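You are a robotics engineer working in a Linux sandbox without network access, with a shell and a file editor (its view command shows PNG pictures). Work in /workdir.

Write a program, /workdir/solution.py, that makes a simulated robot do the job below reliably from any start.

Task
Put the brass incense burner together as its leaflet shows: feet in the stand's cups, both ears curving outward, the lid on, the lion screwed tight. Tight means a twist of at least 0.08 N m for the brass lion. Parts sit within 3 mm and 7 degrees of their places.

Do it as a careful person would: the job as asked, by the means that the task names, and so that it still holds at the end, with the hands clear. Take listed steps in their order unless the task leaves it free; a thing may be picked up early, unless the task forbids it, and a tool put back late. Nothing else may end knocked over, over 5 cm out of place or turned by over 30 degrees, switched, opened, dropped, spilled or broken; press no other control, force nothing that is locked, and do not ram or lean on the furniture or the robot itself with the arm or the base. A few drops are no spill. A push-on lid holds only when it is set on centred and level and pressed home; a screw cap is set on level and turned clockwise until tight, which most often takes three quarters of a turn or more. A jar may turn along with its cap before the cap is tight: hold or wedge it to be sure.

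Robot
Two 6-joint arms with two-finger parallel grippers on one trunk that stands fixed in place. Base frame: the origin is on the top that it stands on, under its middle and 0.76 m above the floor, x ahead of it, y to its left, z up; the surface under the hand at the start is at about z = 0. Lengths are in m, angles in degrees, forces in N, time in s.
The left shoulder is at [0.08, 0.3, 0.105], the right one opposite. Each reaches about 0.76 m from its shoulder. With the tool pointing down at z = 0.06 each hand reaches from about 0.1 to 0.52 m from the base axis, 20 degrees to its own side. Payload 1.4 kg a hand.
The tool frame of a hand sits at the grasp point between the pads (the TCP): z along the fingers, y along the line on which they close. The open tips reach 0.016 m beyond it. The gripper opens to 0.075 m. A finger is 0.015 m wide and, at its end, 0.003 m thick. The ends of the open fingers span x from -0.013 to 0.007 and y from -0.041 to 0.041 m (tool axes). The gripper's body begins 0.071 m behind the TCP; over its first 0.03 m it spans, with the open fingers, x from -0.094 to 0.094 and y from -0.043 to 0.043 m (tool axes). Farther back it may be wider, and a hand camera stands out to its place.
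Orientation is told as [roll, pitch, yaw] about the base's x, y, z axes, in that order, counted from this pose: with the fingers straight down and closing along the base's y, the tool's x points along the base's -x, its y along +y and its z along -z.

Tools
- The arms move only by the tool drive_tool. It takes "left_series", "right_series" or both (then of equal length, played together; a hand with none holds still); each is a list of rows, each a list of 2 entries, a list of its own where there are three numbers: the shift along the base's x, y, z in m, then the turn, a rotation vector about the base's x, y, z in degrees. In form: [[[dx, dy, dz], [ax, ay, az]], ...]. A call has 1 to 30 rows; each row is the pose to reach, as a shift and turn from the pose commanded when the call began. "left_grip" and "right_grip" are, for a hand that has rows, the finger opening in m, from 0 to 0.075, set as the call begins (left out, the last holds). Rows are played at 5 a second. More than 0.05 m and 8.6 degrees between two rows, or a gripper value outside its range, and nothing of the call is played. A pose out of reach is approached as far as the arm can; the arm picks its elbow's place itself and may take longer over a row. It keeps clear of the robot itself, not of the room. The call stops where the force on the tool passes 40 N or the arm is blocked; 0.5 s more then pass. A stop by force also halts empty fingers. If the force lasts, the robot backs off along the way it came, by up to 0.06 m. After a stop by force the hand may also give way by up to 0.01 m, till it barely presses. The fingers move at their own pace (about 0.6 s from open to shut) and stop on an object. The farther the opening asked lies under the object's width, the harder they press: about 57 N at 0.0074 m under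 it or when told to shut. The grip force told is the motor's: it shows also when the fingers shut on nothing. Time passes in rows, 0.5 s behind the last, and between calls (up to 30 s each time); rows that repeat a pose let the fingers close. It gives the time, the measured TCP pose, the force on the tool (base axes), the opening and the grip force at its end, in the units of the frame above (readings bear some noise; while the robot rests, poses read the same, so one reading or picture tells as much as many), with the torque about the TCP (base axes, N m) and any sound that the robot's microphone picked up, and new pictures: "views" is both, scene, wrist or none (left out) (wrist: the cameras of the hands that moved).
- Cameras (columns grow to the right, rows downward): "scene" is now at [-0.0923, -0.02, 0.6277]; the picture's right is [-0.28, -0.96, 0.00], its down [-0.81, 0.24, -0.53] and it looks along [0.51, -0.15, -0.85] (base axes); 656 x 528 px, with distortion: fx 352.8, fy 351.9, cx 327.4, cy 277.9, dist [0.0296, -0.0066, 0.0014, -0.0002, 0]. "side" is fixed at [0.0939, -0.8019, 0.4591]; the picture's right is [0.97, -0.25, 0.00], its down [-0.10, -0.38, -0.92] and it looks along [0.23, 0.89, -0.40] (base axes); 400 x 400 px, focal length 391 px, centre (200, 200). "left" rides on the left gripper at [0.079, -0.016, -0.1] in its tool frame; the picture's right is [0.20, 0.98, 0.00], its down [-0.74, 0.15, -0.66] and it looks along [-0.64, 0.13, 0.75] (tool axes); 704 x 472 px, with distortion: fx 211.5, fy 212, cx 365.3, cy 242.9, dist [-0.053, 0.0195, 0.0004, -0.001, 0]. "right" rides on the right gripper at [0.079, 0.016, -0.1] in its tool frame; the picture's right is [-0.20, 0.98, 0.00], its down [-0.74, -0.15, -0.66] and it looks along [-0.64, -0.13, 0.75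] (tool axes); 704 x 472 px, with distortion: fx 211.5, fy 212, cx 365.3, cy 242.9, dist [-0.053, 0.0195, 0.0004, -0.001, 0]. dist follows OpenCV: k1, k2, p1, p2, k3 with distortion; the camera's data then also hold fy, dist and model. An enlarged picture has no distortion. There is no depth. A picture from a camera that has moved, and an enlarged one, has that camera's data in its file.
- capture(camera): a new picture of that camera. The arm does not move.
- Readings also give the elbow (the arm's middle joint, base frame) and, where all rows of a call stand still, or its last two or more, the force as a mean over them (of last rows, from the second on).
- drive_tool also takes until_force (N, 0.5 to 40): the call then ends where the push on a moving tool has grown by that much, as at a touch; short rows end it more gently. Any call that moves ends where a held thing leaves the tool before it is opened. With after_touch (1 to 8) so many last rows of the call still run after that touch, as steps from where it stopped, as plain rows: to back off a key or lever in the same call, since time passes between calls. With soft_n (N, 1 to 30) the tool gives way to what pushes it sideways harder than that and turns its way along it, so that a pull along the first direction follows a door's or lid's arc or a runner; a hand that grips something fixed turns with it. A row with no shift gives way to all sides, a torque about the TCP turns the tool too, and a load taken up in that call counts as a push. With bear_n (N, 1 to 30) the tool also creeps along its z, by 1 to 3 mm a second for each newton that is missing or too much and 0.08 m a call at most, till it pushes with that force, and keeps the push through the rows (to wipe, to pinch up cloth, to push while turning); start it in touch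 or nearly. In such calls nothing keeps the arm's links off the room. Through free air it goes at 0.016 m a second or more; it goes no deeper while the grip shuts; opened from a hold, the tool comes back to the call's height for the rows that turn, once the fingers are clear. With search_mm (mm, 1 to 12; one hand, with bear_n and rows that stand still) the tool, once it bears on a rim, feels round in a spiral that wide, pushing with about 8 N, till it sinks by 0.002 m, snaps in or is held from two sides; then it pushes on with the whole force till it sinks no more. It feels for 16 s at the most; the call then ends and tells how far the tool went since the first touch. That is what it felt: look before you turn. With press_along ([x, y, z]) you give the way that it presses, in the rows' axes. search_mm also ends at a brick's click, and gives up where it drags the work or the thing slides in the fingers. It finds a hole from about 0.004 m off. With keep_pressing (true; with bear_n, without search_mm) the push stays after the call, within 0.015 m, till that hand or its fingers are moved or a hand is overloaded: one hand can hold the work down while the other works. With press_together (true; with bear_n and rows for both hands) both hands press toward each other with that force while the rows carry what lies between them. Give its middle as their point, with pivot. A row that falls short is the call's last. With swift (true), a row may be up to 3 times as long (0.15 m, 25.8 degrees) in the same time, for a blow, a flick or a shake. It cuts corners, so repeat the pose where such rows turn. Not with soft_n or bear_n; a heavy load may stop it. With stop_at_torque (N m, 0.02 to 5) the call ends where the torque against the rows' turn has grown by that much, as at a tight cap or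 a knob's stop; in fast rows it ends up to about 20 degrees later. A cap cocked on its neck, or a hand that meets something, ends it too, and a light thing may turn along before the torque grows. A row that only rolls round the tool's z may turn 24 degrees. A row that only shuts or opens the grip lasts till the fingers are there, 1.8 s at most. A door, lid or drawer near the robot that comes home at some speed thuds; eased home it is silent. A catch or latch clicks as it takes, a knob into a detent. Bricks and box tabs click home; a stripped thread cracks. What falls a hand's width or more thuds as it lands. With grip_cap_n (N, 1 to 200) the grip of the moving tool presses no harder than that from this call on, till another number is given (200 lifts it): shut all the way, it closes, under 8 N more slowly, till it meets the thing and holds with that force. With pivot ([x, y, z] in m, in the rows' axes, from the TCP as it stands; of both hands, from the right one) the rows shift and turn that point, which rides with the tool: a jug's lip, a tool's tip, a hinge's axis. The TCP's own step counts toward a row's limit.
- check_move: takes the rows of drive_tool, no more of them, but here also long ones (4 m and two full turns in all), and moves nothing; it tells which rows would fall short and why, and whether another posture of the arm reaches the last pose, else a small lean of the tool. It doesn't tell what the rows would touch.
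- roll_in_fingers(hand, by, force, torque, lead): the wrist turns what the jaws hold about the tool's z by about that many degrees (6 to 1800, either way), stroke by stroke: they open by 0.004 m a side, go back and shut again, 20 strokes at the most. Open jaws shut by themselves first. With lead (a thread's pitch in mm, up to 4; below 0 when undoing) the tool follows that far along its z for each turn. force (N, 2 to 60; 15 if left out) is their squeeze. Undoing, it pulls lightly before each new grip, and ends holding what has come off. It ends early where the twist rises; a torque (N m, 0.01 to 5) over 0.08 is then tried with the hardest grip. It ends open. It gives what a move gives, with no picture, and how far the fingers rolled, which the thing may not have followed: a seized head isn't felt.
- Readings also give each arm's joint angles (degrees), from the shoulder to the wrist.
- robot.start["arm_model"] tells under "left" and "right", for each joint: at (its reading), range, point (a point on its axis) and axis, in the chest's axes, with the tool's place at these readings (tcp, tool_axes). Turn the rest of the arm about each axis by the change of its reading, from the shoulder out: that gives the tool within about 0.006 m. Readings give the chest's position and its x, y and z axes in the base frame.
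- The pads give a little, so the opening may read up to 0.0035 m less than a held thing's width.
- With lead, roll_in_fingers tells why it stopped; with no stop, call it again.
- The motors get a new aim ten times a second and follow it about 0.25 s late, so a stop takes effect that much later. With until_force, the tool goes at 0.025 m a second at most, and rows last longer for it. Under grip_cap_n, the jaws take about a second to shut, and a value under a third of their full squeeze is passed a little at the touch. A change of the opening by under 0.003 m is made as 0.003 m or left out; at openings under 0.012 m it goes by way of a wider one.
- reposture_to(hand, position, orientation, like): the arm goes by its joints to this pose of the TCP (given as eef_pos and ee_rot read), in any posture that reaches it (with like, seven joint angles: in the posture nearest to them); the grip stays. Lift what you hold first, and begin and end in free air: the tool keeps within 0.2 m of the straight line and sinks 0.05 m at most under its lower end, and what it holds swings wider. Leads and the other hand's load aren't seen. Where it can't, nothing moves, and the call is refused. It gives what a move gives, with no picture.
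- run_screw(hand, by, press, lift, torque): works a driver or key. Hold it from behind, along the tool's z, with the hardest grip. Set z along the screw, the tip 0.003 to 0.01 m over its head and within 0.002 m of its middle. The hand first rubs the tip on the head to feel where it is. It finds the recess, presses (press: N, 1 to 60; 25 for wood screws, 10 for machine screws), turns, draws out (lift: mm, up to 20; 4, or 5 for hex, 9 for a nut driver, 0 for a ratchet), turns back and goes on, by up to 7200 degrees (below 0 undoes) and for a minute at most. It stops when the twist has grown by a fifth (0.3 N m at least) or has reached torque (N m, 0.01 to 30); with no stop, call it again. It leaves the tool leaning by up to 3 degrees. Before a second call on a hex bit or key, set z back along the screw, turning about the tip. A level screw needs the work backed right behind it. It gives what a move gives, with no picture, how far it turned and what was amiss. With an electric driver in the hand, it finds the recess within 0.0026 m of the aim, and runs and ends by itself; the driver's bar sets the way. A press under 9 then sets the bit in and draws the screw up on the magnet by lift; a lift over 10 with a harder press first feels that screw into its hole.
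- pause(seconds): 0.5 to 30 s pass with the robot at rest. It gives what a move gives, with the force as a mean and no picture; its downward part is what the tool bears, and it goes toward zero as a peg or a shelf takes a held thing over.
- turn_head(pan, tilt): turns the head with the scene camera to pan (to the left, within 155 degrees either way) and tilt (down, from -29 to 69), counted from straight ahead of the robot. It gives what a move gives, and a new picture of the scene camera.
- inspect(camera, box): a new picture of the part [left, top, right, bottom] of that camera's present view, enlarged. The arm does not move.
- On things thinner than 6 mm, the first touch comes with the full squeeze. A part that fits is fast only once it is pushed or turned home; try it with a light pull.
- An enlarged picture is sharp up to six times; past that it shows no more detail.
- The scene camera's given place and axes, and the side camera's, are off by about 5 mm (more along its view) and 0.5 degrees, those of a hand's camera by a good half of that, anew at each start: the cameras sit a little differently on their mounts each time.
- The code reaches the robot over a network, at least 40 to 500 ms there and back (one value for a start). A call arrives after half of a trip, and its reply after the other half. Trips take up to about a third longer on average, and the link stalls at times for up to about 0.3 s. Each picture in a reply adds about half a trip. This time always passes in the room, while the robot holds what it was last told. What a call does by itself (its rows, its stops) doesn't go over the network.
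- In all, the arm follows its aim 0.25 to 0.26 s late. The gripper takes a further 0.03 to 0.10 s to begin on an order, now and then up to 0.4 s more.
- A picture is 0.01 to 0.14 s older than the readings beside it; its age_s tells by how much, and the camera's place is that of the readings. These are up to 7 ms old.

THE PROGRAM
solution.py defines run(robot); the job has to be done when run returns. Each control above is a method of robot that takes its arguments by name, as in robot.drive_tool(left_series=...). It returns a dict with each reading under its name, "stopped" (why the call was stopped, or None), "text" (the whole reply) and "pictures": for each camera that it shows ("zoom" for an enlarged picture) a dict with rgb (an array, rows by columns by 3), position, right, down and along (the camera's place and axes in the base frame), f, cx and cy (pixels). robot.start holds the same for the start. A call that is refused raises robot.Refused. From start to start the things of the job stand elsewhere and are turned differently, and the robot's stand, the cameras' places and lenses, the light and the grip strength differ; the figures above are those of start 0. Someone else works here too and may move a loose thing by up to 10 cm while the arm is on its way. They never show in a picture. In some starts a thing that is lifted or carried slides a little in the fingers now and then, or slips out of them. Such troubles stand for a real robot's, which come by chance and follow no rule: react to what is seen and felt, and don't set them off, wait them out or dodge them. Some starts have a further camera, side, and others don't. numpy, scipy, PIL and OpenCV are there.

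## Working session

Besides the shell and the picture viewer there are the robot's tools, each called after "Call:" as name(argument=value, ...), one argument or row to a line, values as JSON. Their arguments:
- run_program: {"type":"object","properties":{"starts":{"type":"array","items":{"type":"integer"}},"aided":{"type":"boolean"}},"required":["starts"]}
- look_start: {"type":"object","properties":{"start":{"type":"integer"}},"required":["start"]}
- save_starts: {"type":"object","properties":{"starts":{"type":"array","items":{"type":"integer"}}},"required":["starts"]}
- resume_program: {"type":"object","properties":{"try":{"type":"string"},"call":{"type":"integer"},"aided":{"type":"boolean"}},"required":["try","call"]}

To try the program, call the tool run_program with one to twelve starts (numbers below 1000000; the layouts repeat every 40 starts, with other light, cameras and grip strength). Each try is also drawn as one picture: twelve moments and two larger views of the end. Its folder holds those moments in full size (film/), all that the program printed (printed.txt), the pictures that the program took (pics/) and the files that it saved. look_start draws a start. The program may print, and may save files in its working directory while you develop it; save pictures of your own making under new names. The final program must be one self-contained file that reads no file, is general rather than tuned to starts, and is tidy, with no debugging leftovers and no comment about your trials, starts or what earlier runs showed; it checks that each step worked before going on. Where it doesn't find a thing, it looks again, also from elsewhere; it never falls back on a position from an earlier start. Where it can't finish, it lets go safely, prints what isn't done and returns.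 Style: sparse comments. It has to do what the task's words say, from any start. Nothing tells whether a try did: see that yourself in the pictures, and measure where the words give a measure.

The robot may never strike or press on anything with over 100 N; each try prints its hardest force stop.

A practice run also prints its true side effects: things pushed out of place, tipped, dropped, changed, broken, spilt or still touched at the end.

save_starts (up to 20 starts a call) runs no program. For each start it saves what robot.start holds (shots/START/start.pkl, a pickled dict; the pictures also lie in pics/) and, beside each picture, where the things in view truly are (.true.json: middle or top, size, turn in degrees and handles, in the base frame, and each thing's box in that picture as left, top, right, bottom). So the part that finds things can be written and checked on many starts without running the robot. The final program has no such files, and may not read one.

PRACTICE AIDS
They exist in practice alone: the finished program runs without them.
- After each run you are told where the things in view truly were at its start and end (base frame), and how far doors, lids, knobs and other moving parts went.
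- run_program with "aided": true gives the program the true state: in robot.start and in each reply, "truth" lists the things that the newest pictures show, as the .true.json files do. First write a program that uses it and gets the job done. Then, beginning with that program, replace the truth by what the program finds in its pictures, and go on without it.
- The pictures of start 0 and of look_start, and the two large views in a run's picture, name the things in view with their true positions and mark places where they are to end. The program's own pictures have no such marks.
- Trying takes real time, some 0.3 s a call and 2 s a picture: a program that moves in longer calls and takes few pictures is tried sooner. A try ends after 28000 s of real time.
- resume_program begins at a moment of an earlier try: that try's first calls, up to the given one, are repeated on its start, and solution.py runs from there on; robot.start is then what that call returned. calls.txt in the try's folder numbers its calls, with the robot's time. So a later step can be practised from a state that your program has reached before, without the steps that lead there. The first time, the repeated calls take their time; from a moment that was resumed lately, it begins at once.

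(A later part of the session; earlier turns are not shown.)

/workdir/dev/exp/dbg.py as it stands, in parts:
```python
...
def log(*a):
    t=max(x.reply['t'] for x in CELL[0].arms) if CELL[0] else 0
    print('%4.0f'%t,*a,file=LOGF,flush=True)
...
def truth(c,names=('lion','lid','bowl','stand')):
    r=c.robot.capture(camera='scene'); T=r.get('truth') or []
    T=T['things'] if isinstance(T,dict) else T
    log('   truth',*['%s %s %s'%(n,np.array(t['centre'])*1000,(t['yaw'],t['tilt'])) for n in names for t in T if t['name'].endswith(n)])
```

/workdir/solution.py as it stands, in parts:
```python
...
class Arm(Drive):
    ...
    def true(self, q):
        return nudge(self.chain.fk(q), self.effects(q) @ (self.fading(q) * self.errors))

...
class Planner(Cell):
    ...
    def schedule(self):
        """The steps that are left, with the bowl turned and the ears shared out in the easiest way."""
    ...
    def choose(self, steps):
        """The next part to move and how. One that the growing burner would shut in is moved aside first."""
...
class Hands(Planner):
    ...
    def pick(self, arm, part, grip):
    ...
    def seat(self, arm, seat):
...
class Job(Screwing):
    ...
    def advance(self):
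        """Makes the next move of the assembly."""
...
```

```bash
cd /workdir/dev; cat mkd.sh mk.sh exp/dbg.py exp/full.py ck.py lib.py summ.py mont.py ed.py; ls /workdir/runs; ls /workdir/runs/*026_start7* | head -50
```

```text
#!/bin/bash
cd /workdir/dev; cat src/[0-8]*.py exp/dbg.py exp/full.py > ../solution.py
for a in "$@"; do echo "$a" >> ../solution.py; done
python3 -c "import ast;ast.parse(open('/workdir/solution.py').read())" && echo built
#!/bin/bash
cd /workdir/dev; cat "$@" > ../solution.py


# ---- development only
import pickle, time, os
from PIL import Image
np.set_printoptions(precision=1,suppress=True,linewidth=200)
U=np.r_[[MM]*3,[DEG]*3]; LOGF=open('log.txt','w'); COUNT=[0]; CELL=[None]
def log(*a):
    t=max(x.reply['t'] for x in CELL[0].arms) if CELL[0] else 0
    print('%4.0f'%t,*a,file=LOGF,flush=True)
def overlay(view,bodies,blockers):
    im=view.rgb.copy()
    for b in bodies:
        P,a,o,_=view.contour(b,list(bodies)+[x for x in blockers if x not in bodies],250)
        for (u,v),oo in zip(view.project(P).round().astype(int),o): im[v,u:u+2]=(0,255,255) if oo else (255,0,255)
    return im
_fit=fit; LAST={}
def fit(views,bodies,free,blockers=(),*a,**k):
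    r=_fit(views,bodies,free,blockers,*a,**k); LAST.update(views=views,bodies=bodies,blockers=blockers,r=r,ims=None)
    if LAST.get('on'): LAST['ims']=[overlay(v,bodies,blockers) for v in views]; LAST['n']=LAST.get('n',0)+1
    return r
_look=Table.look
def look(self,arm,subjects,*a,**k):
    CELL[0]=self; LAST.update(on=True,n=0); COUNT[0]+=1; S0=(subjects or [arm.held])[0]; T0=S0.T; h0=arm.hold; ok='FAIL'; t0=time.process_time()
    try:
        r=_look(self,arm,subjects,*a,**k); ok='ok'; return r
    finally:
        LAST['on']=False; vs=LAST['views']
        log(' look',COUNT[0],arm.side[0],ok,'x%d'%LAST['n'],' '.join('%s:%s'%(b.kind,'/'.join('%.2f'%LAST['r'].get((v,b),-1) for v in vs)) for b in LAST['bodies']),'hand',offset(arm.hand.T,arm.hand.expected)/U,'subj',(offset(S0.T,T0)/U)[[0,1,2,5]],*(['hold',offset(arm.hold,h0)/U] if arm.held else []),'%.1fs'%(time.process_time()-t0))
        ims=LAST['ims']; ims[0]=ims[0][::-1,::-1]; M=np.zeros((max(i.shape[0] for i in ims),sum(i.shape[1] for i in ims),3),np.uint8); x=0
        for i in ims: M[:i.shape[0],x:x+i.shape[1]]=i; x+=i.shape[1]
        Image.fromarray(M).save('L%03d.jpg'%COUNT[0],quality=88)
Table.look=look
_over=Table.overview
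def overview(self):
    CELL[0]=self; t0=time.process_time(); _over(self)
    log('overview %.1fs'%(time.process_time()-t0),*['%s%s %s d%s'%(p.kind,'' if p.sure else '?',p.middle/MM,np.round(-p.T[2,:3]*10)) for p in self.placed()])
Table.overview=overview

def true_of(reply,name): return [t for t in reply.get('truth',[]) if name in t['name']]
class Counted:
    def __init__(s,robot,n=0,start=None): s.r,s.n,s.start,s.Refused,s.last=robot,n,start or robot.start,robot.Refused,None
    def __getattr__(s,k):
        f=getattr(s.r,k)
        def call(**kw):
            s.n+=1; s.last=r=f(**kw)
            for key in r:
                if 'sound' in key and r[key]: log('   SOUND',r[key])
            if r.get('stopped'): log('   STOPPED',r['stopped'])
            return r
        return call
ARMKEYS=('errors','unknown','last_seen','sag','band','aim','q','gap','hold','calibrated','weight','weight_at','opening')
def save(c,tag):
    idx=lambda p: None if p is None else c.parts.index(p)
    d=dict(start={k:({n:{**p,'rgb':np.zeros_like(p['rgb'])[:,:,:]} for n,p in v.items()} if k=='pictures' and 0 else v) for k,v in c.robot.start.items()},n=c.robot.n,head=c.head.T,leaflet=c.leaflet.T,chart=c.chart.__dict__,
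      parts=[(p.T,idx(p.carrier),p.seat,p.sure) for p in c.parts],more=[(p.home,p.support,p.detours) for p in c.parts],grips=[a.grip and tuple(a.grip) for a in c.arms],shunned=[c.shunned[p] for p in c.pieces],tight=c.tight,
      arms=[({k:getattr(a,k) for k in ARMKEYS},a.camera.mount,idx(a.held),{k:v for k,v in a.reply.items() if k!='pictures'}) for a in c.arms])
    d['chart']={k:(v.astype(np.float32) if k=='places' else v) for k,v in d['chart'].items() if k!='maps'}
    pickle.dump(d,open('ck_%s.pkl'%tag,'wb')); log('checkpoint',tag,'call',c.robot.n)
def restore(C,robot,path):
    d=pickle.load(open(path,'rb')); rs=Drive.resync; Drive.resync=lambda s:None
    c=C(Counted(robot,d['n'],d['start'])); Drive.resync=rs; CELL[0]=c
    c.head.T=d['head']; c.leaflet=Body(d['leaflet'],SHAPES['leaflet']); c.chart=Chart.__new__(Chart); c.chart.__dict__.update(d['chart'])
    for p,(T,i,seat,sure) in zip(c.parts,d['parts']):
        p.T,p.carrier,p.sure=T,None if i is None else c.parts[i],sure
        p.seat=seat if seat is None else next((s for s in SEATS[p.kind] if np.abs(s-seat).sum()<1e-9),seat)
    if 'more' in d:
        for p,m in zip(c.parts,d['more']): p.home,p.support,p.detours=m
        for a,g in zip(c.arms,d['grips']): a.grip=g and Grip(*g)
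        for p,v in zip(c.pieces,d['shunned']): c.shunned[p]=v
        c.tight=d['tight']
    for a,(st,m,h,reply) in zip(c.arms,d['arms']):
        a.__dict__.update(st); a.camera.mount=m; a.held=None if h is None else c.parts[h]; a.reply=reply
    return c
JLOG=open('joints.pkl','wb'); _play=Drive.play
def play(self,aims,*a,**k):
    q0=self.q
    try: _play(self,aims,*a,**k)
    finally:
        r=self.reply; pickle.dump(dict(side=self.side,t=r['t'],q0=q0,aims=aims[-6:],q=self.q,F=np.r_[r[self.side+'_ft_force'],r[self.side+'_torque']],held=getattr(self,'held',None) and self.held.kind,hold=getattr(self,'hold',None),J=self.chain.jacobian(self.q),T=self.chain.fk(self.q),sag=self.sag.copy(),band=self.band.copy()),JLOG); JLOG.flush()
Drive.play=play
def truth(c,names=('lion','lid','bowl','stand')):
    r=c.robot.capture(camera='scene'); T=r.get('truth') or []
    T=T['things'] if isinstance(T,dict) else T
    log('   truth',*['%s %s %s'%(n,np.array(t['centre'])*1000,(t['yaw'],t['tilt'])) for n in names for t in T if t['name'].endswith(n)])


import traceback
def tl(H): return '%.0f'%(np.sign(-H[2,0]+1e-9)*np.arccos(np.clip(-H[2,2],-1,1))/DEG)
def describe(m,P):
    s='%.1f %s w%.0f z%.0f t%s>%s'%(m.cost,m.arm.side[0],m.grip.width/MM,apply(m.grip.hand,PAD)[2]/MM,tl(P@m.grip.hand),tl(m.target@m.grip.hand))
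    return s+(' PASS@%s'%(m.target[:3,3]*100).round().astype(int) if m.taken else '' if m.seat is not None else ' DOWN %s'%(m.target[:2,3]*100).round())
_tinit=Trouble.__init__
def tinit(self,*a):
    _tinit(self,*a); log('TROUBLE',*a,'@','<'.join(f.name for f in traceback.extract_stack()[-2:-7:-1]))
Trouble.__init__=tinit
def wrapm(C,name,pre=None,post=None):
    f=getattr(C,name)
    def g(self,*a,**k):
        if pre: pre(self,*a,**k)
        t0=time.process_time(); r=f(self,*a,**k)
        if post: post(self,r,time.process_time()-t0,*a,**k)
        return r
    setattr(C,name,g)
NCK=[0]
def ckpt(self,*a,**k):
    NCK[0]+=1; save(self,'%02d'%NCK[0])
wrapm(Job,'advance',ckpt); wrapm(Job,'screw',ckpt)
wrapm(Job,'choose',None,lambda c,r,t,steps: log('MOVE',r[0].kind,describe(r[1],r[0].T),'%.0fs'%t))
for nm in ('hand_over','put_down','seat','withdraw','let_go','lose','draw_out','enter','leave'):
    wrapm(Job,nm,lambda c,*a,nm=nm,**k: log(nm,*[x.side for x in a if isinstance(x,Arm)],*['%s t%.0f %.0f..%.0f'%(x.arm.side,x.tilt/DEG,x.low/DEG,x.high/DEG) for x in a if isinstance(x,Sweep)]))
wrapm(Job,'search',lambda c,w: w and log('search',*[p.kind for p in w]))
wrapm(Job,'grasp',None,lambda c,r,t,arm,part,grip: log('  grasp',part.kind,'gap %.1f of %.1f'%(arm.gap/MM,grip.width/MM)))
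wrapm(Job,'lower',None,lambda c,r,t,arm,carrier,seat: log('  lower',r,offset(arm.held.T,carrier.T@seat)/U))
wrapm(Job,'align',None,lambda c,r,t,arm,carrier,seat,h: log('  align',offset(arm.held.T,shifted(carrier.T@seat,h*EZ))/U))
wrapm(Part,'sit',None,lambda p,r,t: (p.kind!='lion' or not r) and log('  sit',p.kind,r,offset(inv(p.carrier.T)@p.T,min(SEATS[p.kind],key=lambda s:np.abs(s-inv(p.carrier.T)@p.T).sum()))/U))
wrapm(Job,'stroke',None,lambda c,r,t,sw,angle,sq,push: log('  stroke %.0f push %d'%(angle/DEG,push)))
wrapm(Job,'watch_lion',None,lambda c,r,t,arm: log('  lion head %.0f yaw %.1f vents %.1f gap %.2f sup %.2f'%(c.heading/DEG,yaw_of(c.lion.T)/DEG,wrap(r,VENT_ANGLE)/DEG,c.lion.seat[2,3]/MM-KNOB_TOP,c.lion.support),'true',tyaw(c,'lion'),tyaw(c,'lid'),'%.1fs'%t))
def tyaw(c,n):
    T=c.robot.last.get('truth') or []
    T=T['things'] if isinstance(T,dict) else T
    return next((t['yaw'] for t in T if t['name'].endswith(n)),None)
wrapm(Arm,'set_grip',None,lambda a,r,t,g,**k: g==0 and log('   shut',a.side,'%.1f'%(a.gap/MM),a.reply[a.side+'_grasp_force']))
wrapm(Job,'travel',None,lambda c,r,t,a,*x,**k: a.held and log('   carried gap %.1f'%(a.gap/MM)))
_run=run
def run(robot):
    global Job
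    resume=globals().get('RESUME')
    if resume:
        J=Job; c=restore(J,robot,resume); NCK[0]=50; return again(c)
    R=Counted(robot)
    try: _run(R)
    except BaseException:
        log('CRASH',traceback.format_exc()); raise
    finally: log('END calls',R.n,'cpu %.0f'%time.process_time(),CELL[0] and CELL[0].undone())
def again(job):
    mishaps=(Trouble, job.robot.Refused)
    first=[1]; sv=job.survey
    def survey():
        if first: first.pop()
        else: sv()
    job.survey=survey
    for attempt in range(globals().get('ATTEMPTS',20)):
        try:
            if attempt: job.withdraw()
            job.work(); break
        except mishaps as trouble: print("Trying again:", trouble)
    log('END calls',job.robot.n,job.undone())
from lib import *
import os
os.chdir('/tmp')
for f in sorted(glob.glob('/workdir/dev/src/[4-8]*.py'))+['/workdir/dev/exp/dbg.py']: exec(compile(open(f).read(),f,'exec'))
def log(*a): print(*a)
class Dummy: Refused=Exception; start=None
def ck(run,tag,C=None): return restore(C or Hands,Dummy(),glob.glob(f'/workdir/runs/{run}*/ck_{tag}.pkl')[0])
import sys,glob,json,pickle,time
sys.path.insert(0,'/workdir/dev')
from util import *
for f in sorted(glob.glob('/workdir/dev/src/[0-3]*.py')): exec(compile(open(f).read(),f,'exec'))
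np.set_printoptions(precision=2,suppress=True,linewidth=180)
U=np.r_[[MM]*3,[DEG]*3]
def load(run,n):
    f=glob.glob(f'/workdir/runs/{run}*/pics/{n:03d}_*.png')[0]
    p=json.load(open(f[:-4]+'.json')); p['rgb']=np.array(Image.open(f).convert('RGB')); return p
def draw(view,bodies,blockers=(),k=1,col=(0,255,255),count=500,crop=None,flip=False):
    im=cv2.resize(view.rgb,None,fx=k,fy=k,interpolation=cv2.INTER_CUBIC) if k!=1 else view.rgb.copy()
    allp=[]
    for b in bodies:
        P,a,o,_=view.contour(b,list(bodies)+list(blockers),count)
        uv=(view.project(P)+0.5)*k-0.5; allp.append(uv)
        for (u,v),oo in zip(uv,o): im[int(round(v)),int(round(u))]=col if oo else (255,0,255); im[int(round(v)),min(int(round(u))+1,im.shape[1]-1)]=col if oo else (255,0,255)
    if crop is not None and sum(map(len,allp)):
        uv=np.vstack(allp); lo=np.maximum(uv.min(0)-crop,0).astype(int); hi=(uv.max(0)+crop).astype(int)
        im=im[lo[1]:hi[1],lo[0]:hi[0]]
    return im[::-1,::-1] if flip else im
def rectify(view,T,x,y,ppm=6,grid=5):
    xs=np.arange(x[0]*ppm,x[1]*ppm)/ppm; ys=np.arange(y[1]*ppm,y[0]*ppm,-1)/ppm
    X,Y=np.meshgrid(xs,ys); uv=view.project(apply(T,np.dstack([X,Y,0*X])*MM))
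    im=cv2.remap(view.rgb,uv.astype(np.float32),None,cv2.INTER_CUBIC)
    im=np.clip(im.astype(float)*1.3,0,255).astype(np.uint8)
    for a in range(int(np.ceil(x[0]/grid))*grid,x[1],grid):
        for b in range(int(np.ceil(y[0]/grid))*grid,y[1],grid):
            cv2.circle(im,(int((a-x[0])*ppm),int((y[1]-b)*ppm)),1 if (a%10 or b%10) else 2,(0,255,255) if a and b else (255,0,0),-1)
        if a%10==0: cv2.putText(im,str(a),(int((a-x[0])*ppm)-8,im.shape[0]-4),0,0.4,(255,255,255),1)
    for b in range(int(np.ceil(y[0]/10))*10,y[1],10): cv2.putText(im,str(b),(2,int((y[1]-b)*ppm)+4),0,0.4,(255,255,255),1)
    return im
def surveys(pat='01[12]'):
    for f in sorted(glob.glob(f'/workdir/runs/{pat}*/survey.pkl')):
        n=int(f.split('/')[3].split('start')[1]); d=pickle.load(open(f,'rb'))
        d['truth']=json.load(open(f'/workdir/shots/{n%40}/pics/000_scene.true.json'))['things']; d['n']=n
        yield d
import sys,glob,re
for d in sorted(glob.glob('/workdir/runs/%s_start*'%sys.argv[1]),key=lambda s:(s.split('/')[-1][:3],int(s.split('start')[1]))):
    L=open(d+'/log.txt').read().splitlines(); out=[]
    print('==',d.split('/')[-1],L[-1][:90], 'strokes',sum('stroke' in l and 'TROUBLE' not in l for l in L),'enters',sum(' enter ' in l for l in L))
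    print('   ',' '.join(l.split()[2][:4]+l.split()[3]+l.split()[4]+('P' if 'PASS' in l else 'D' if 'DOWN' in l else '') for l in L if ' MOVE ' in l))
    for l in L:
        if 'TROUBLE' in l: print('   ',re.sub(r'<g\b|<play|look<look','',l).replace('; the commanded pose is now the measured one','')[:170])
        elif 'SOUND' in l or 'CRASH' in l or 'search' in l or 'lower False' in l or re.search(r'sit \w+ False',l): print('   ',l[:120])
        elif 'FAIL' in l: print('   ',l.split('hand')[0])
        elif ' look ' in l and 'hold' in l:
            v=[float(x) for x in re.findall(r'-?\d+\.\d*',l.split('hold')[1].split(']')[0])]
            if sum(x*x for x in v[:3])>3**2 or sum(x*x for x in v[3:])>7**2: print('   ',' '.join(l.split()[:6]),l.split('hand')[0].split()[-1],'hold',v)
import sys
from PIL import Image
d=sys.argv[1]; ns=[int(a) for a in sys.argv[2:]]
ims=[Image.open(f'/workdir/runs/{d}/L{n:03d}.jpg') for n in ns]
W=800; ims=[i.resize((W,int(i.height*W/i.width))) for i in ims]
H=max(i.height for i in ims); M=Image.new('RGB',(2*W,H*((len(ims)+1)//2)))
for k,i in enumerate(ims): M.paste(i,(k%2*W,k//2*H))
M.save('/tmp/m.png')
def sub(f,a,b,n=1):
    s=open('/workdir/dev/src/'+f).read(); assert s.count(a)>=1,(f,a)
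    if n==1: assert s.count(a)==1,(f,a,s.count(a))
    open('/workdir/dev/src/'+f,'w').write(s.replace(a,b))
003_start3
004_start3
005_start8
006_start18
006_start2
006_start23
007_start12
008_start3
008_start8
009_start3
011_start0
012_start1
012_start10
012_start13
012_start18
012_start20
012_start22
012_start23
012_start28
012_start4
012_start8
013_start8
014_start8
015_start23
016_start14
017_start14
018_start23
019_start23
020_start23
021_start23
022_start11
022_start12
022_start14
022_start15
022_start2
022_start3
022_start5
022_start6
022_start7
022_start9
023_start16
023_start17
023_start19
023_start21
023_start24
023_start25
023_start26
023_start27
023_start29
024_start1
024_start14
025_start1
026_start0
026_start2
026_start3
026_start4
026_start5
026_start6
026_start7
026_start8
027_start7
L001.jpg
L002.jpg
L003.jpg
L004.jpg
L005.jpg
L006.jpg
L007.jpg
calls.txt
ck_01.pkl
ck_02.pkl
ck_03.pkl
ck_04.pkl
ck_05.pkl
ck_06.pkl
ck_07.pkl
ck_08.pkl
film
film.png
joints.pkl
log.txt
pics
printed.txt
solution.py
```

```bash
cd /workdir/dev; python3 summ.py 026 | cut -c1-200 | awk '/^==/{n=0} {n++; if(n<22) print}'; cat /workdir/runs/027_start7/log.txt | tail -30 | cut -c1-220
```

```text
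== 026_start0 1000 END calls 529 cpu 112 [] strokes 14 enters 1
    ear12.7rD bowl0.2l ear6.4rP ear0.1l ear0.2r lid0.1l lion3.5r
    320 look 26 l ok x1 ear:0.54/0.58 hold [-1.8, 2.6, 4.0, 0.1, -5.5, 3.2]
    370 look 31 l ok x1 ear:0.62/0.80 hold [-0.7, 3.4, -1.0, -0.9, 0.6, 3.0]
== 026_start2 1162 END calls 507 cpu 139 ['the bowl is not in its place', 'the ear is not in its place', strokes 0 enters 0
    lion6.7rD bowl2.0r
     183 TROUBLE stopped in row 15 (right hand): the held thing left the tool @ play<follow<slide<pick
     203 search bowl
     334 TROUBLE the bowl is not to be found @ advance<work<run<run
     340 search bowl
     472 TROUBLE the bowl is not to be found @ advance<work<run<run
     478 search bowl
     609 TROUBLE the bowl is not to be found @ advance<work<run<run
     615 search bowl
     745 TROUBLE the bowl is not to be found @ advance<work<run<run
     751 search bowl
     881 TROUBLE the bowl is not to be found @ advance<work<run<run
     886 search bowl
    1017 TROUBLE the bowl is not to be found @ advance<work<run<run
    1023 search bowl
    1156 TROUBLE the bowl is not to be found @ advance<work<run<run
== 026_start3 1080 END calls 527 cpu 108 [] strokes 15 enters 1
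    bowl0.7r ear0.2r ear9.9rP ear4.9lP ear0.3r lid0.1r lion0.6l
    317 look 26 r ok x1 ear:0.41/0.49 hold [0.5, -2.0, 2.6, -0.4, -4.8, -2.7]
== 026_start4  411 END calls 157 cpu 106 ['the bowl is not in its place', 'the ear is not in its place', strokes 0 enters 0
    lion5.7rD lion6.4lD bowl0.2r bowl0.4r bowl0.5r bowl1.2r bowl1.2r bowl1.4r bowl1.5r
      95 TROUBLE the lion is not where it was expected @ <approach<pick<advance
      95  look 5 r FAIL x2 lion:0.18/0.66 
     220 TROUBLE the bowl is not where it was expected @ <approach<pick<advance
     220  look 11 r FAIL x2 bowl:0.24/0.51 
     249 TROUBLE the bowl is not where it was expected @ <approach<pick<advance
     249  look 12 r FAIL x2 bowl:0.28/0.71 
     278 TROUBLE the bowl is not where it was expected @ <approach<pick<advance
     278  look 13 r FAIL x2 bowl:0.28/0.72 
     308 TROUBLE the bowl is not where it was expected @ <approach<pick<advance
     308  look 14 r FAIL x2 bowl:0.22/0.68 
     336 TROUBLE the bowl is not where it was expected @ <approach<pick<advance
     336  look 15 r FAIL x2 bowl:0.24/0.50 
     366 TROUBLE the bowl is not where it was expected @ <approach<pick<advance
     366  look 16 r FAIL x2 bowl:0.28/0.71 
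     395 TROUBLE the bowl is not where it was expected @ <approach<pick<advance
     395  look 17 r FAIL x2 bowl:0.23/0.72 
== 026_start5  463 END calls 175 cpu 78 ['the bowl is not in its place', 'the ear is not in its place',  strokes 0 enters 0
    bowl3.1l bowl1.7l bowl2.6l bowl4.7l bowl8.7l bowl16.7l bowl32.7l bowl64.7l
    118 look 7 l ok x1 bowl:0.63/-1.00 hold [-3.1, -1.0, 2.8, 0.6, -0.4, 0.1]
     141 TROUBLE the stand is not where it was expected @ <watch<align
     141  look 8 l FAIL x2 stand:-1.00/0.77 bowl:0.10/0.11 
     174 TROUBLE the stand is not where it was expected @ <watch<align
     174  look 9 l FAIL x2 stand:0.01/0.76 bowl:0.10/0.13 
     207 TROUBLE the stand is not where it was expected @ <watch<align
     207  look 10 l FAIL x2 stand:-1.00/0.76 bowl:0.13/0.10 
     240 TROUBLE the stand is not where it was expected @ <watch<align
     240  look 11 l FAIL x2 stand:-1.00/0.75 bowl:0.10/0.10 
     272 TROUBLE the stand is not where it was expected @ <watch<align
     272  look 12 l FAIL x2 stand:-1.00/0.76 bowl:0.11/0.10 
     306 TROUBLE the stand is not where it was expected @ <watch<align
     306  look 13 l FAIL x2 stand:-1.00/0.75 bowl:0.10/0.12 
     339 TROUBLE the stand is not where it was expected @ <watch<align
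     339  look 14 l FAIL x2 stand:-1.00/0.75 bowl:0.10/0.12 
     373 TROUBLE the stand is not where it was expected @ <watch<align
     373  look 15 l FAIL x2 stand:-1.00/0.76 bowl:0.09/0.09 
     402 TROUBLE the bowl is not where it was expected @ <put_down<let_go
     402  look 16 l FAIL x2 bowl:0.10/0.16 
== 026_start6  681 END calls 367 cpu 113 ['the lion is not in its place', 'the lion is not screwed tight strokes 0 enters 0
    lion6.5rD bowl0.5r ear0.1r ear6.3lP ear0.1r lid0.1r lid0.4l lion1.8l lion2.2r
     458 TROUBLE stopped in row 4 (right hand): the held thing left the tool @ play<follow<travel
     573 TROUBLE stopped in row 5 (left hand): the held thing left the tool @ play<follow<travel
     616 TROUBLE stopped in row 8 (right hand): the held thing left the tool @ play<follow<travel
     629 TROUBLE there is no way to move the lion @ put_away<make_room<choose<advance
     640 TROUBLE there is no way to move the lion @ put_away<make_room<choose<advance
     650 TROUBLE there is no way to move the lion @ put_away<make_room<choose<advance
     661 TROUBLE there is no way to move the lion @ put_away<make_room<choose<advance
     671 TROUBLE there is no way to move the lion @ put_away<make_room<choose<advance
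== 026_start7  907 END calls 493 cpu 123 ['the bowl is not in its place', 'the ear is not in its place', strokes 0 enters 0
    bowl0.3r
      93 TROUBLE stopped in row 10 (right hand): the held thing left the tool @ play<follow<travel
     107 search bowl
     219 TROUBLE the bowl is not to be found @ advance<work<run<run
     224 search bowl
     334 TROUBLE the bowl is not to be found @ advance<work<run<run
     339 search bowl
     450 TROUBLE the bowl is not to be found @ advance<work<run<run
     454 search bowl
     565 TROUBLE the bowl is not to be found @ advance<work<run<run
     570 search bowl
     676 TROUBLE the bowl is not to be found @ advance<work<run<run
     680 search bowl
     790 TROUBLE the bowl is not to be found @ advance<work<run<run
     794 search bowl
     902 TROUBLE the bowl is not to be found @ advance<work<run<run
== 026_start8  834 END calls 432 cpu 120 ['the lion is not screwed tight'] strokes 1 enters 1
    ear12.0rD bowl0.8r ear5.8rP ear6.2rP ear0.0l ear0.3r lid0.2l lion3.6l
    103 look 7 r ok x1 ear:0.67/0.83 hold [-2.5, 4.2, 0.3, -0.1, -0.9, 5.5]
     248 TROUBLE stopped in row 11 (right hand): the held thing left the tool @ play<follow<travel
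    290 look 23 r ok x1 ear:0.48/0.81 hold [-1.0, 0.3, 8.6, 0.9, -0.9, 0.2]
     742 TROUBLE no hand can turn the lion @ screw<work<run<run
     759 TROUBLE no hand can turn the lion @ screw<work<run<run
     771 TROUBLE no hand can turn the lion @ screw<work<run<run
     784 TROUBLE no hand can turn the lion @ screw<work<run<run
     796 TROUBLE no hand can turn the lion @ screw<work<run<run
     809 TROUBLE no hand can turn the lion @ screw<work<run<run
     822 TROUBLE no hand can turn the lion @ screw<work<run<run
  47 MOVE bowl 0.3 r w58 z98 t36>36 2s
  68  look 1 r ok x1 bowl:0.72/0.59 hand [-0.2  0.2 -0.4  0.2  0.2  0.3] subj [-0.2 -0.   0.  -0. ] 0.1s
  71  look 2 r ok x1 bowl:0.71/0.54 hand [ 0.4  0.1 -0.2  0.  -0.  -0. ] subj [ 0.  -0.1  0.   0. ] 0.1s
  77    shut right 57.4 53.8
  77   grasp bowl gap 57.4 of 58.0
  80  look 3 r ok x1 bowl:0.62/0.55 hand [-0.8 -1.   0.2 -0.   0.1  0.1] subj [-7.  -1.8 32.8 -0.1] hold [ 0.   0.1  0.1 -0.1  0.1  0.3] 0.1s
  80 seat right
  82 gap 57.4 F 54.5 [ 346.6 -259.   136.7] [ -1.6  -2.  -53.7] -40.0 2
  82 gap 57.4 F 54.1 [ 346.9 -251.1  134.5] [ -2.9  -1.9 -53.5] -36.0 4
  83 gap 57.4 F 53.8 [ 347.6 -243.6  135.3] [ -3.6  -2.4 -53.3] -32.0 5
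  84 gap 57.4 F 53.9 [ 350.1 -234.8  137.2] [ -5.1  -1.2 -53.2] -28.0 6
  85 gap 57.4 F 53.8 [ 351.3 -228.2  137.3] [ -5.3  -1.8 -53.3] -24.0 8
  86 gap 57.4 F 54.2 [ 353.  -218.9  138.7] [ -6.   -2.1 -53.7] -21.0 8
  86 gap 57.4 F 54.1 [ 353.7 -212.   138.7] [ -6.7  -2.  -53.7] -16.0 9
  86    STOPPED stopped in row 1 (right hand): the held thing left the tool; the commanded pose is now the measured one
  88 TROUBLE stopped in row 1 (right hand): the held thing left the tool; the commanded pose is now the measured one @ play<play<follow<travel<g
  88 gap 0.0 F 41.0 [ 360.3 -205.   150. ] [ -82.3 -119.  -104. ] -98.0 77
  89 gap 0.0 F 41.5 [ 359.2 -196.2  152. ] [ -81.2 -127.8 -106. ] -98.0 77
  90 gap 0.0 F 42.1 [ 360.3 -188.3  154.3] [ -82.3 -135.7 -108.3] -98.0 77
  91 gap 0.0 F 42.1 [ 362.2 -179.2  155.4] [ -84.2 -144.8 -109.4] -98.0 77
  92 gap 0.0 F 41.6 [ 361.9 -172.2  156.7] [ -83.9 -151.8 -110.7] -98.0 77
  93 gap 0.0 F 41.8 [ 363.4 -162.9  156.8] [ -85.4 -161.1 -110.8] -98.0 77
  94 gap 0.0 F 41.5 [ 361.4 -153.1  158.1] [ -83.4 -170.9 -112.1] -98.0 77
  95 gap 0.0 F 41.2 [ 362.3 -145.7  159.3] [ -84.3 -178.3 -113.3] -98.0 77
  96 gap 0.0 F 41.4 [ 362.  -136.8  160.2] [ -84.  -187.2 -114.2] -98.0 77
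```

```bash
cd /workdir/runs; head -24 026_start7/log.txt | cut -c1-330; echo; grep -n "MOVE bowl" -B2 -A10 026_start2/log.txt | head -24 | cut -c1-330; cat ../dev/exp/e13.py
```

```text
  12 overview 6.8s stand [352.   -6.   17.2] d[ -0.   0. -10.] bowl [ 355.  -262.5   52.1] d[ -0.  -0. -10.] lid [263.4 103.7  24.9] d[  0.  -0. -10.] block [ 501.4 -162.5   13.9] d[  0.   0. -10.] ear [ 475.6 -137.1   52.3] d[  0.  -0. -10.] ear [183.4  -3.   12.5] d[ -0. -10.  -1.] lion [221.8 -86.2  10.8] d[-10.   3.   1.]
  25  look 1 l ok x1 stand:0.75/0.75 bowl:0.49/0.74 lid:0.84/0.84 hand [ 7.1  1.3 -1.3  1.3 -1.2  0.6] subj [ 0.2  0.  -0.1 -0. ] 0.5s
  28  look 2 l ok x1 stand:0.75/0.77 bowl:0.64/0.74 lid:0.82/0.84 hand [ 1.7 -3.3 -0.3 -0.4  0.1 -0.1] subj [-0. -0. -0. -0.] 0.4s
  39  look 3 r ok x1 stand:0.79/0.76 bowl:0.75/0.67 lid:0.83/0.86 hand [ 2.1  4.2 -0.7 -0.  -1.5  1.4] subj [ 0.  -0.   0.   0.1] 0.5s
  42  look 4 r ok x1 stand:0.77/0.76 bowl:0.71/0.69 lid:0.84/0.86 hand [-1.3 -1.9  0.4  0.1  0.2  0.2] subj [-0.  0.  0. -0.] 0.4s
  47 checkpoint 01 call 25
  47 MOVE bowl 0.3 r w58 z98 t36>36 4s
  76  look 5 r ok x1 bowl:0.72/0.59 hand [ 0.1 -0.1 -0.5  0.2  0.2  0.1] subj [-0.2 -0.1  0.1 -0. ] 0.2s
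  79  look 6 r ok x1 bowl:0.68/0.54 hand [ 0.  -0.2 -0.1 -0.  -0.   0.1] subj [ 0. -0. -0. -0.] 0.2s
  85    shut right 57.4 54.0
  85   grasp bowl gap 57.4 of 58.0
  89  look 7 r ok x1 bowl:0.62/0.54 hand [-0.4 -0.2  0.2  0.   0.1  0.1] subj [-6.9 -1.2 34.5  0.3] hold [-0.3  0.2 -0.5 -0.2 -0.2  0.2] 0.2s
  89 seat right
  89    STOPPED stopped in row 10 (right hand): the held thing left the tool; the commanded pose is now the measured one
  93 TROUBLE stopped in row 10 (right hand): the held thing left the tool; the commanded pose is now the measured one @ play<play<follow<travel<g
  93 withdraw
  97 lose right
 107 overview 1.0s stand [352.   -6.   17.3] d[ -0.   0. -10.] lid [263.4 103.7  24.9] d[  0.   0. -10.] block [ 501.4 -162.7   14. ] d[  0.   0. -10.] ear [ 475.7 -137.1   52.3] d[  0.  -0. -10.] ear [183.4  -3.   12.6] d[ -0. -10.  -1.] lion [222.1 -86.3  10.5] d[-10.   3.   1.]
 107 checkpoint 02 call 49
 107 search bowl
 219 TROUBLE the bowl is not to be found @ advance<g<work<run<run
 219 withdraw
 224 overview 0.9s stand [352.   -5.9  17.2] d[ -0.   0. -10.] lid [263.5 103.7  24.9] d[  0.   0. -10.] block [ 501.5 -162.7   14. ] d[  0.   0. -10.] ear [ 475.6 -137.1   52.3] d[  0.  -0. -10.] ear [183.3  -3.   12.6] d[ -0. -10.  -1.] lion [222.1 -86.2  10.3] d[-10.   3.   1.]
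 224 checkpoint 03 call 113

17- 149 overview 0.4s stand [ 318.3 -101.1   17.3] d[ -0.   0. -10.] bowl [ 154.9 -175.1   52.1] d[  0.  -0. -10.] lid [398.6   9.6  25. ] d[  0.   0. -10.] block [ 294.  -287.7   13.9] d[  0.  -0. -10.] ear [333.   85.   13.2] d[ -0. -10.  -1.] ear [ 302.  -325.7   53.5] d[  0.  -0. -10.] lion [211.5 180.1  11. ] d[-10.   3.   
18- 149 checkpoint 02 call 55
19: 149 MOVE bowl 2.0 r w58 z98 t20>20 1s
20- 168  look 10 r ok x1 bowl:0.65/0.59 hand [ 0.1 -0.6  0.4 -0.1 -0.1 -0. ] subj [ 0.2  0.  -0.1 -0. ] 0.2s
21- 172  look 11 r ok x1 bowl:0.65/0.58 hand [ 0.6 -0.1 -0.  -0.1 -0.1 -0.1] subj [ 0.1 -0.1  0.1  0. ] 0.1s
22- 178    shut right 57.3 51.1
23- 178   grasp bowl gap 57.3 of 58.0
24- 178    STOPPED stopped in row 15 (right hand): the held thing left the tool; the commanded pose is now the measured one
25- 183 TROUBLE stopped in row 15 (right hand): the held thing left the tool; the commanded pose is now the measured one @ play<play<follow<slide<pick
26- 183 withdraw
27- 188 lose right
28- 203 overview 0.9s stand [ 318.3 -101.    17.3] d[ -0.   0. -10.] lid [398.6   9.6  25. ] d[  0.   0. -10.] block [ 293.7 -287.7   13.9] d[  0.  -0. -10.] ear [332.9  84.9  13.3] d[ -0. -10.  -1.] ear [ 301.8 -325.4   53.9] d[  0.  -0. -10.] lion [211.8 180.3  10.4] d[-10.   2.   1.]
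29- 203 checkpoint 03 call 77

RESUME='/workdir/runs/026_start7/ck_01.pkl'
def again(c):
    part,move=c.choose(c.schedule()); arm=move.arm
    c.pick(arm,part,move.grip)
    f=arm.follow
    def follow(path,**k):
        for q in path[:16]:
            try: arm.play([q+arm.lead(q)],views='scene')
            except Trouble: pass
            T=c.robot.last.get('truth') or []; T=T['things'] if isinstance(T,dict) else T
            t=[x for x in T if x['name'].endswith('bowl')]
            H=arm.true(arm.q)
            if t: log('gap %.1f F %.1f'%(arm.gap/MM,arm.reply['right_grasp_force']),H[:3,3]/MM,np.array(t[0]['centre'])*1000-H[:3,3]/MM,t[0]['yaw'],t[0]['tilt'])
        raise SystemExit
    arm.follow=follow
    try: c.seat(arm,move.seat)
    except SystemExit: pass
```

View /workdir/runs/027_start7/film.png

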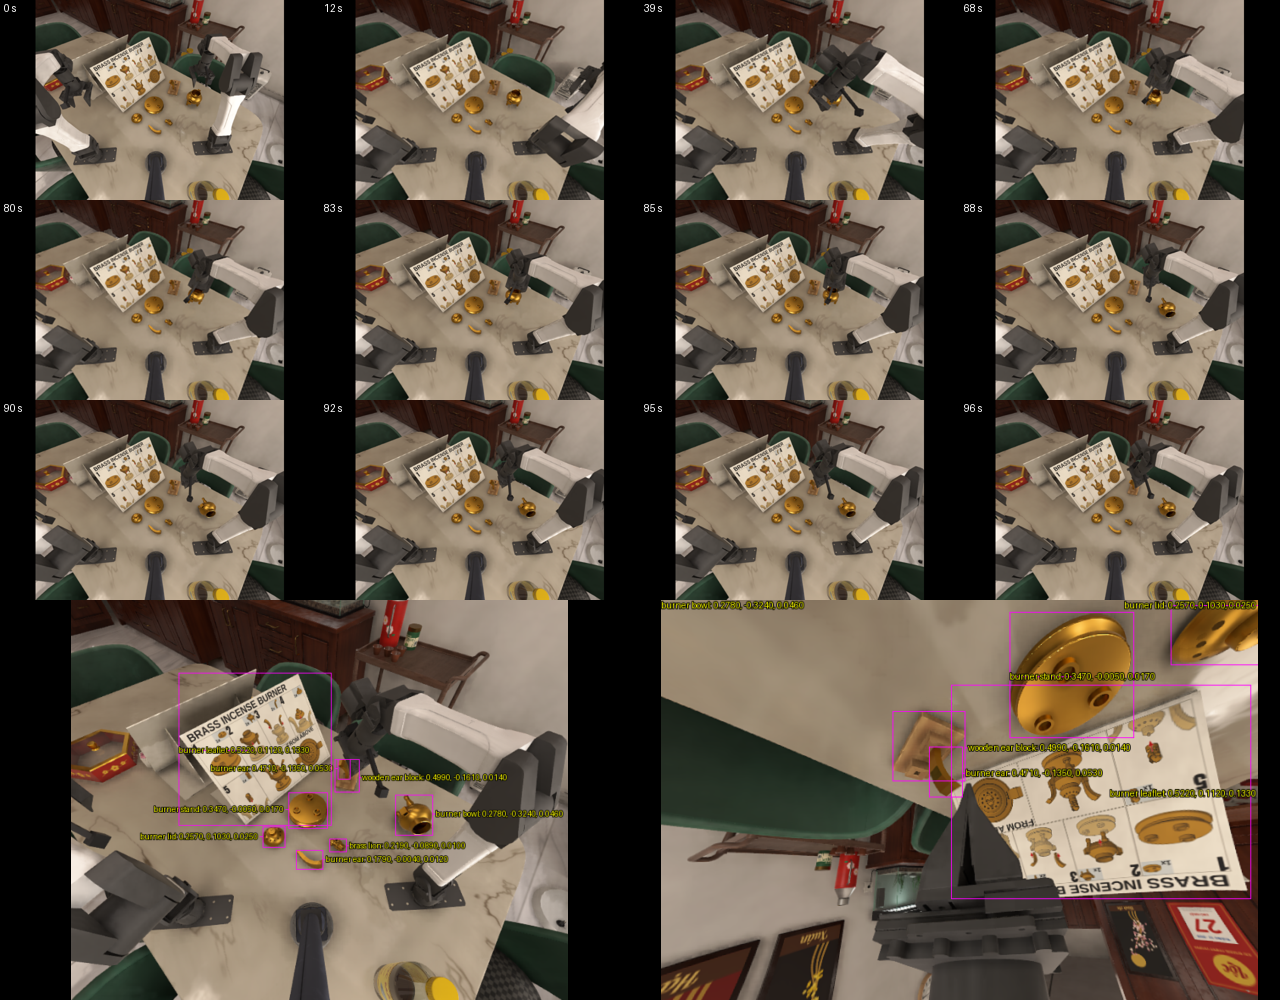

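```bash
cd /workdir/dev; cat > exp/e14.py <<'E'

RESUME='/workdir/runs/026_start7/ck_01.pkl'
def again(c):
    part,move=c.choose(c.schedule()); arm=move.arm
    sg=arm.set_grip
    arm.set_grip=lambda g,**k: sg(g,**({'grip_cap_n':CAP} if g==0 else k))
    try:
        c.pick(arm,part,move.grip); truth(c,('bowl',)); log(arm.true(arm.q)[:3,:4].T*100)
        c.seat(arm,move.seat)
    except Trouble: pass
    truth(c,('bowl',)); log(arm.true(arm.q)[:3,3]*1000)
    c.robot.pause(seconds=2); truth(c,('bowl',))
E
cat src/[0-8]*.py exp/dbg.py exp/full.py exp/e14.py > ../solution.py; echo "CAP=15" >> ../solution.py
```

```text
(no output)
```

Call:
resume_program(
  try="026_start7",
  call=25,
  aided=true,
)

```text
start 7: the program ran to its end; ended at 124 s after 44 calls; force stops 0; side effects: none; picture: runs/028_start7/film.png
truly, at the start (base frame, m): burner stand middle [0.347, -0.005, 0.017], turned -41.0 degrees; burner bowl middle [0.353, -0.262, 0.052], turned -42.0 degrees; burner lid middle [0.257, 0.103, 0.025], turned -105.0 degrees; burner ear middle [0.471, -0.135, 0.053], turned 70.0 degrees; burner ear middle [0.179, -0.004, 0.012], turned -54.0 degrees; brass lion middle [0.219, -0.089, 0.01], turned -31.0 degrees; wooden ear block middle [0.499, -0.161, 0.014], turned -20.0 degrees; burner leaflet middle [0.522, 0.112, 0.133], turned -45.0 degrees; sweets box leaflet middle [0.637, 0.326, 0.133], turned 135.0 degrees; lotus seed dish middle [0.612, 0.562, 0.023], turned 145.0 degrees; dining chair middle [0.526, -0.313, -0.342], turned -132.0 degrees
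truly, at the end (base frame, m): burner stand middle [0.347, -0.005, 0.017], turned -41.0 degrees; burner bowl middle [0.348, -0.006, 0.078], turned 79.0 degrees; burner lid middle [0.257, 0.103, 0.025], turned -105.0 degrees; burner ear middle [0.471, -0.135, 0.053], turned 70.0 degrees; burner ear middle [0.179, -0.004, 0.012], turned -54.0 degrees; brass lion middle [0.219, -0.089, 0.01], turned -31.0 degrees; burner leaflet middle [0.522, 0.112, 0.133], turned -45.0 degrees; wooden ear block middle [0.499, -0.161, 0.014], turned -20.0 degrees
```

```bash
cd /workdir/runs; cat 028*/log.txt | cut -c1-200
```

```text
  47 MOVE bowl 0.3 r w58 z98 t36>36 2s
  67  look 1 r ok x1 bowl:0.73/0.59 hand [-0.1 -0.7 -0.3  0.1  0.2  0.1] subj [-0.2 -0.1  0.  -0. ] 0.1s
  70  look 2 r ok x1 bowl:0.70/0.54 hand [ 0.4  0.3 -0.2  0.   0.   0. ] subj [ 0.  -0.   0.  -0.1] 0.1s
  75    shut right 57.7 16.5
  75   grasp bowl gap 57.7 of 58.0
  79  look 3 r ok x1 bowl:0.64/0.53 hand [-0.5 -0.6  0.2 -0.   0.1  0.1] subj [-4.8 -2.9 33.8  0.2] hold [ 0.1 -0.4  1.   0.1 -0.  -0. ] 0.1s
  79    truth bowl [ 349. -264.   86.] (-41.0, 1)
  79 [[-66.6  47.4 -57.6]
 [ 58.7  80.9  -1.3]
 [ 46.  -34.6 -81.8]
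 [ 34.9 -26.2  13.9]]
  79 seat right
  87    carried gap 56.8
  87  look 4 r ok x1 stand:0.66/0.78 bowl:0.44/0.31 hand [ 2.8  1.6 -2.4 -1.2  0.1  0.1] subj [-0.1  0.1  0.2 -0. ] hold [-0.2  0.3  2.7  0.2 -1.5  0.3] 0.2s
  96  look 5 r ok x1 stand:0.64/0.77 bowl:0.62/0.62 hand [-1.3  1.   0.1  0.4 -0.2  0. ] subj [ 0.   0.   0.  -0.2] hold [-0.1 -0.1  0.1  2.7  0.5  4. ] 0.2s
 103  look 6 r ok x1 stand:0.70/0.78 bowl:0.64/0.63 hand [ 0.   0.1 -0.1  0.1 -0.1  0. ] subj [ 0.   0.  -0.   0.1] hold [ 0.  -0.1  0.   0.1  0.   0.1] 0.2s
 103   align [ 0.1  0.1  0.   1.4  0.1 -0.2]
 114  look 7 r ok x1 stand:0.64/0.76 bowl:0.64/0.61 hand [ 0.9 -1.1  0.3 -0.  -0.2 -0.1] subj [ 0.  -0.  -0.1  0.1] hold [ 0.6  0.1 -0.6 -0.   0.5  0.1] 0.2s
 114   lower True [ 0.5 -0.3  0.3  0.1 -0.2 -0.2]
 120  look 8 r ok x1 bowl:0.69/0.65 stand:0.65/0.77 hand [-0.8  0.7 -0.1  0.2  0.   0.2] subj [-0.  -0.2 -0.2  0.1] 0.2s
 120   sit bowl True [-0.3 -0.5  0.   0.1 -0.  -0. ]
 120    truth bowl [348.  -6.  78.] (79.0, 0)
 120 [353.3 -43.4 186.7]
 120    truth bowl [348.  -6.  78.] (79.0, 0)
```

```bash
cd /workdir/dev; cat src/[0-8]*.py exp/dbg.py exp/full.py exp/e14.py > ../solution.py; echo "CAP=28" >> ../solution.py; grep -h "checkpoint\|MOVE\|STOPPED" /workdir/runs/026_start{6,8}/log.txt /workdir/runs/024_start1/log.txt | cut -c1-110 | head -50
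```

```text
  50 checkpoint 01 call 25
  50 MOVE lion 6.5 r w23 z4 t4>4 DOWN [ 16. -12.] 16s
 124 checkpoint 02 call 52
 124 MOVE bowl 0.5 r w58 z98 t36>36 1s
 201 checkpoint 03 call 92
 201 MOVE ear 0.1 r w30 z57 t50>52 1s
 296 checkpoint 04 call 152
 296 MOVE ear 6.3 l w11 z9 t2>29 PASS@[39  0 19] 1s
 370 checkpoint 05 call 185
 370 MOVE ear 0.1 r w30 z57 t-77>36 0s
 422 checkpoint 06 call 216
 422 MOVE lid 0.1 r w22 z38 t52>52 0s
 453    STOPPED stopped in row 4 (right hand): the held thing left the tool; the commanded pose is now the mea
 477 checkpoint 07 call 245
 477 MOVE lid 0.4 l w22 z38 t28>28 0s
 541 checkpoint 08 call 282
 541 MOVE lion 1.8 l w23 z4 t39>-60 1s
 567    STOPPED stopped in row 5 (left hand): the held thing left the tool; the commanded pose is now the meas
 590 checkpoint 09 call 308
 590 MOVE lion 2.2 r w23 z4 t-12>84 1s
 611    STOPPED stopped in row 8 (right hand): the held thing left the tool; the commanded pose is now the mea
 629 checkpoint 10 call 331
 640 checkpoint 11 call 339
 650 checkpoint 12 call 347
 661 checkpoint 13 call 355
 671 checkpoint 14 call 363
  57 checkpoint 01 call 25
  57 MOVE ear 12.0 r w11 z52 t23>23 DOWN [34. -4.] 4s
 134 checkpoint 02 call 54
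 134 MOVE bowl 0.8 r w58 z98 t20>20 1s
 215 checkpoint 03 call 96
 215 MOVE ear 5.8 r w11 z9 t3>59 PASS@[30 12 19] 1s
 242    STOPPED stopped in row 11 (right hand): the held thing left the tool; the commanded pose is now the me
 263 checkpoint 04 call 120
 263 MOVE ear 6.2 r w11 z9 t2>59 PASS@[30 12 19] 1s
 331 checkpoint 05 call 152
 331 MOVE ear 0.0 l w30 z58 t-43>60 0s
 431 checkpoint 06 call 209
 431 MOVE ear 0.3 r w30 z57 t34>36 1s
 521 checkpoint 07 call 261
 521 MOVE lid 0.2 l w22 z38 t36>36 1s
 612 checkpoint 08 call 314
 612 MOVE lion 3.6 l w23 z11 t-36>-36 0s
 688 checkpoint 09 call 355
 759 checkpoint 10 call 388
 771 checkpoint 11 call 396
 784 checkpoint 12 call 404
 796 checkpoint 13 call 412
 809 checkpoint 14 call 420
 822 checkpoint 15 call 428
```

Call:
resume_program(
  try="026_start7",
  call=25,
  aided=true,
)

```text
start 7: the program ran to its end; ended at 131 s after 50 calls; force stops 0; side effects: none; picture: runs/029_start7/film.png
truly, at the start (base frame, m): burner stand middle [0.347, -0.005, 0.017], turned -41.0 degrees; burner bowl middle [0.353, -0.262, 0.052], turned -42.0 degrees; burner lid middle [0.257, 0.103, 0.025], turned -105.0 degrees; burner ear middle [0.471, -0.135, 0.053], turned 70.0 degrees; burner ear middle [0.179, -0.004, 0.012], turned -54.0 degrees; brass lion middle [0.219, -0.089, 0.01], turned -31.0 degrees; wooden ear block middle [0.499, -0.161, 0.014], turned -20.0 degrees; burner leaflet middle [0.522, 0.112, 0.133], turned -45.0 degrees; sweets box leaflet middle [0.637, 0.326, 0.133], turned 135.0 degrees; lotus seed dish middle [0.612, 0.562, 0.023], turned 145.0 degrees; dining chair middle [0.526, -0.313, -0.342], turned -132.0 degrees
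truly, at the end (base frame, m): burner stand middle [0.347, -0.005, 0.017], turned -41.0 degrees; burner bowl middle [0.348, -0.005, 0.078], turned 79.0 degrees; burner lid middle [0.257, 0.103, 0.025], turned -105.0 degrees; burner ear middle [0.471, -0.135, 0.053], turned 70.0 degrees; burner ear middle [0.179, -0.004, 0.012], turned -54.0 degrees; brass lion middle [0.219, -0.089, 0.01], turned -31.0 degrees; burner leaflet middle [0.522, 0.112, 0.133], turned -45.0 degrees; wooden ear block middle [0.499, -0.161, 0.014], turned -20.0 degrees
```

```bash
cd /workdir/runs; cat 029*/log.txt | cut -c1-200
```

```text
  47 MOVE bowl 0.3 r w58 z98 t36>36 2s
  68  look 1 r ok x1 bowl:0.72/0.59 hand [-0.1 -0.7 -0.4  0.1  0.2  0.1] subj [-0.2 -0.1  0.1 -0. ] 0.1s
  70  look 2 r ok x1 bowl:0.71/0.55 hand [ 0.4  0.  -0.2  0.1 -0.   0. ] subj [ 0. -0.  0. -0.] 0.1s
  75    shut right 57.7 28.4
  75   grasp bowl gap 57.7 of 58.0
  79  look 3 r ok x1 bowl:0.62/0.52 hand [-0.5 -0.4 -0.1 -0.   0.1  0.1] subj [-5.1 -4.2 33.7  0.4] hold [-0.1 -0.8  0.9  0.1  0.1 -0.4] 0.2s
  79    truth bowl [ 349. -265.   86.] (-41.0, 2)
  79 [[-66.7  47.2 -57.6]
 [ 58.7  80.9  -1.7]
 [ 45.8 -35.  -81.7]
 [ 35.  -26.3  13.9]]
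  79 seat right
  87    carried gap 57.4
  87  look 4 r ok x1 stand:0.66/0.79 bowl:0.61/0.62 hand [ 1.5  1.3 -0.5 -0.5 -0.2  0.1] subj [-0.2  0.1  0.2 -0. ] hold [-0.3  0.1  0.2 -0.1 -0.1  0. ] 0.2s
  96  look 5 r ok x1 stand:0.67/0.78 bowl:0.61/0.63 hand [-0.   1.  -0.3 -0.1 -0.   0.2] subj [ 0.2  0.1 -0.   0.1] hold [-0.1 -0.  -0.1  0.  -0.  -0. ] 0.2s
 103  look 6 r ok x1 stand:0.62/0.79 bowl:0.61/0.62 hand [-0.2  0.1 -0.1 -0.  -0.   0.1] subj [-0.  -0.1 -0.  -0. ] hold [-0.1  0.2  0.  -0.1 -0.1  0.1] 0.2s
 110  look 7 r ok x1 stand:0.64/0.77 bowl:0.63/0.63 hand [ 0.2  0.1 -0.1 -0.  -0.1 -0. ] subj [-0.1  0.   0.1  0. ] hold [ 0.1  0.  -0.1  0.   0.   0. ] 0.2s
 110   align [-0.  -0.4  1.   0.1 -0.   0. ]
 120  look 8 r ok x1 stand:0.63/0.76 bowl:0.61/0.64 hand [ 0.9 -0.9  0.1 -0.1 -0.1 -0.2] subj [ 0.1  0.  -0.1  0. ] hold [-0.1  0.1 -0.1 -0.  -0.1  0.1] 0.2s
 120   lower True [ 0.2  0.4  0.3  0.1 -0.1 -0.1]
 127  look 9 r ok x1 bowl:0.66/0.64 stand:0.62/0.75 hand [-0.9  1.  -0.   0.2  0.1  0.1] subj [ 0.2 -0.3 -0.2  0. ] 0.3s
 127   sit bowl True [ 0.3 -0.3 -0.   0.   0.  -0.1]
 127    truth bowl [348.  -5.  78.] (79.0, 0)
 127 [351.1 -32.6 190.7]
 127    truth bowl [348.  -5.  78.] (79.0, 0)
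```

```bash
cd /workdir/dev; cat > exp/e14.py <<'E'

def again(c):
    for arm in c.arms:
        arm.set_grip=lambda g,sg=arm.set_grip,**k: sg(g,**({'grip_cap_n':CAP} if g==0 else k))
    try:
        c.advance()
    except Trouble: pass
    c.robot.pause(seconds=2); truth(c,('bowl','lid','lion','ear'))
E
mke(){ cat src/[0-8]*.py exp/dbg.py exp/full.py exp/$1.py > ../solution.py; shift; for a in "$@"; do echo "$a" >> ../solution.py; done; }
cat > mke.sh <<'E'
#!/bin/bash
cd /workdir/dev; cat src/[0-8]*.py exp/dbg.py exp/full.py exp/$1.py > ../solution.py; shift
for a in "$@"; do echo "$a" >> ../solution.py; done
E
chmod +x mke.sh; ./mke.sh e14 CAP=25 "RESUME='/workdir/runs/026_start2/ck_02.pkl'"
```

```text
(no output)
```

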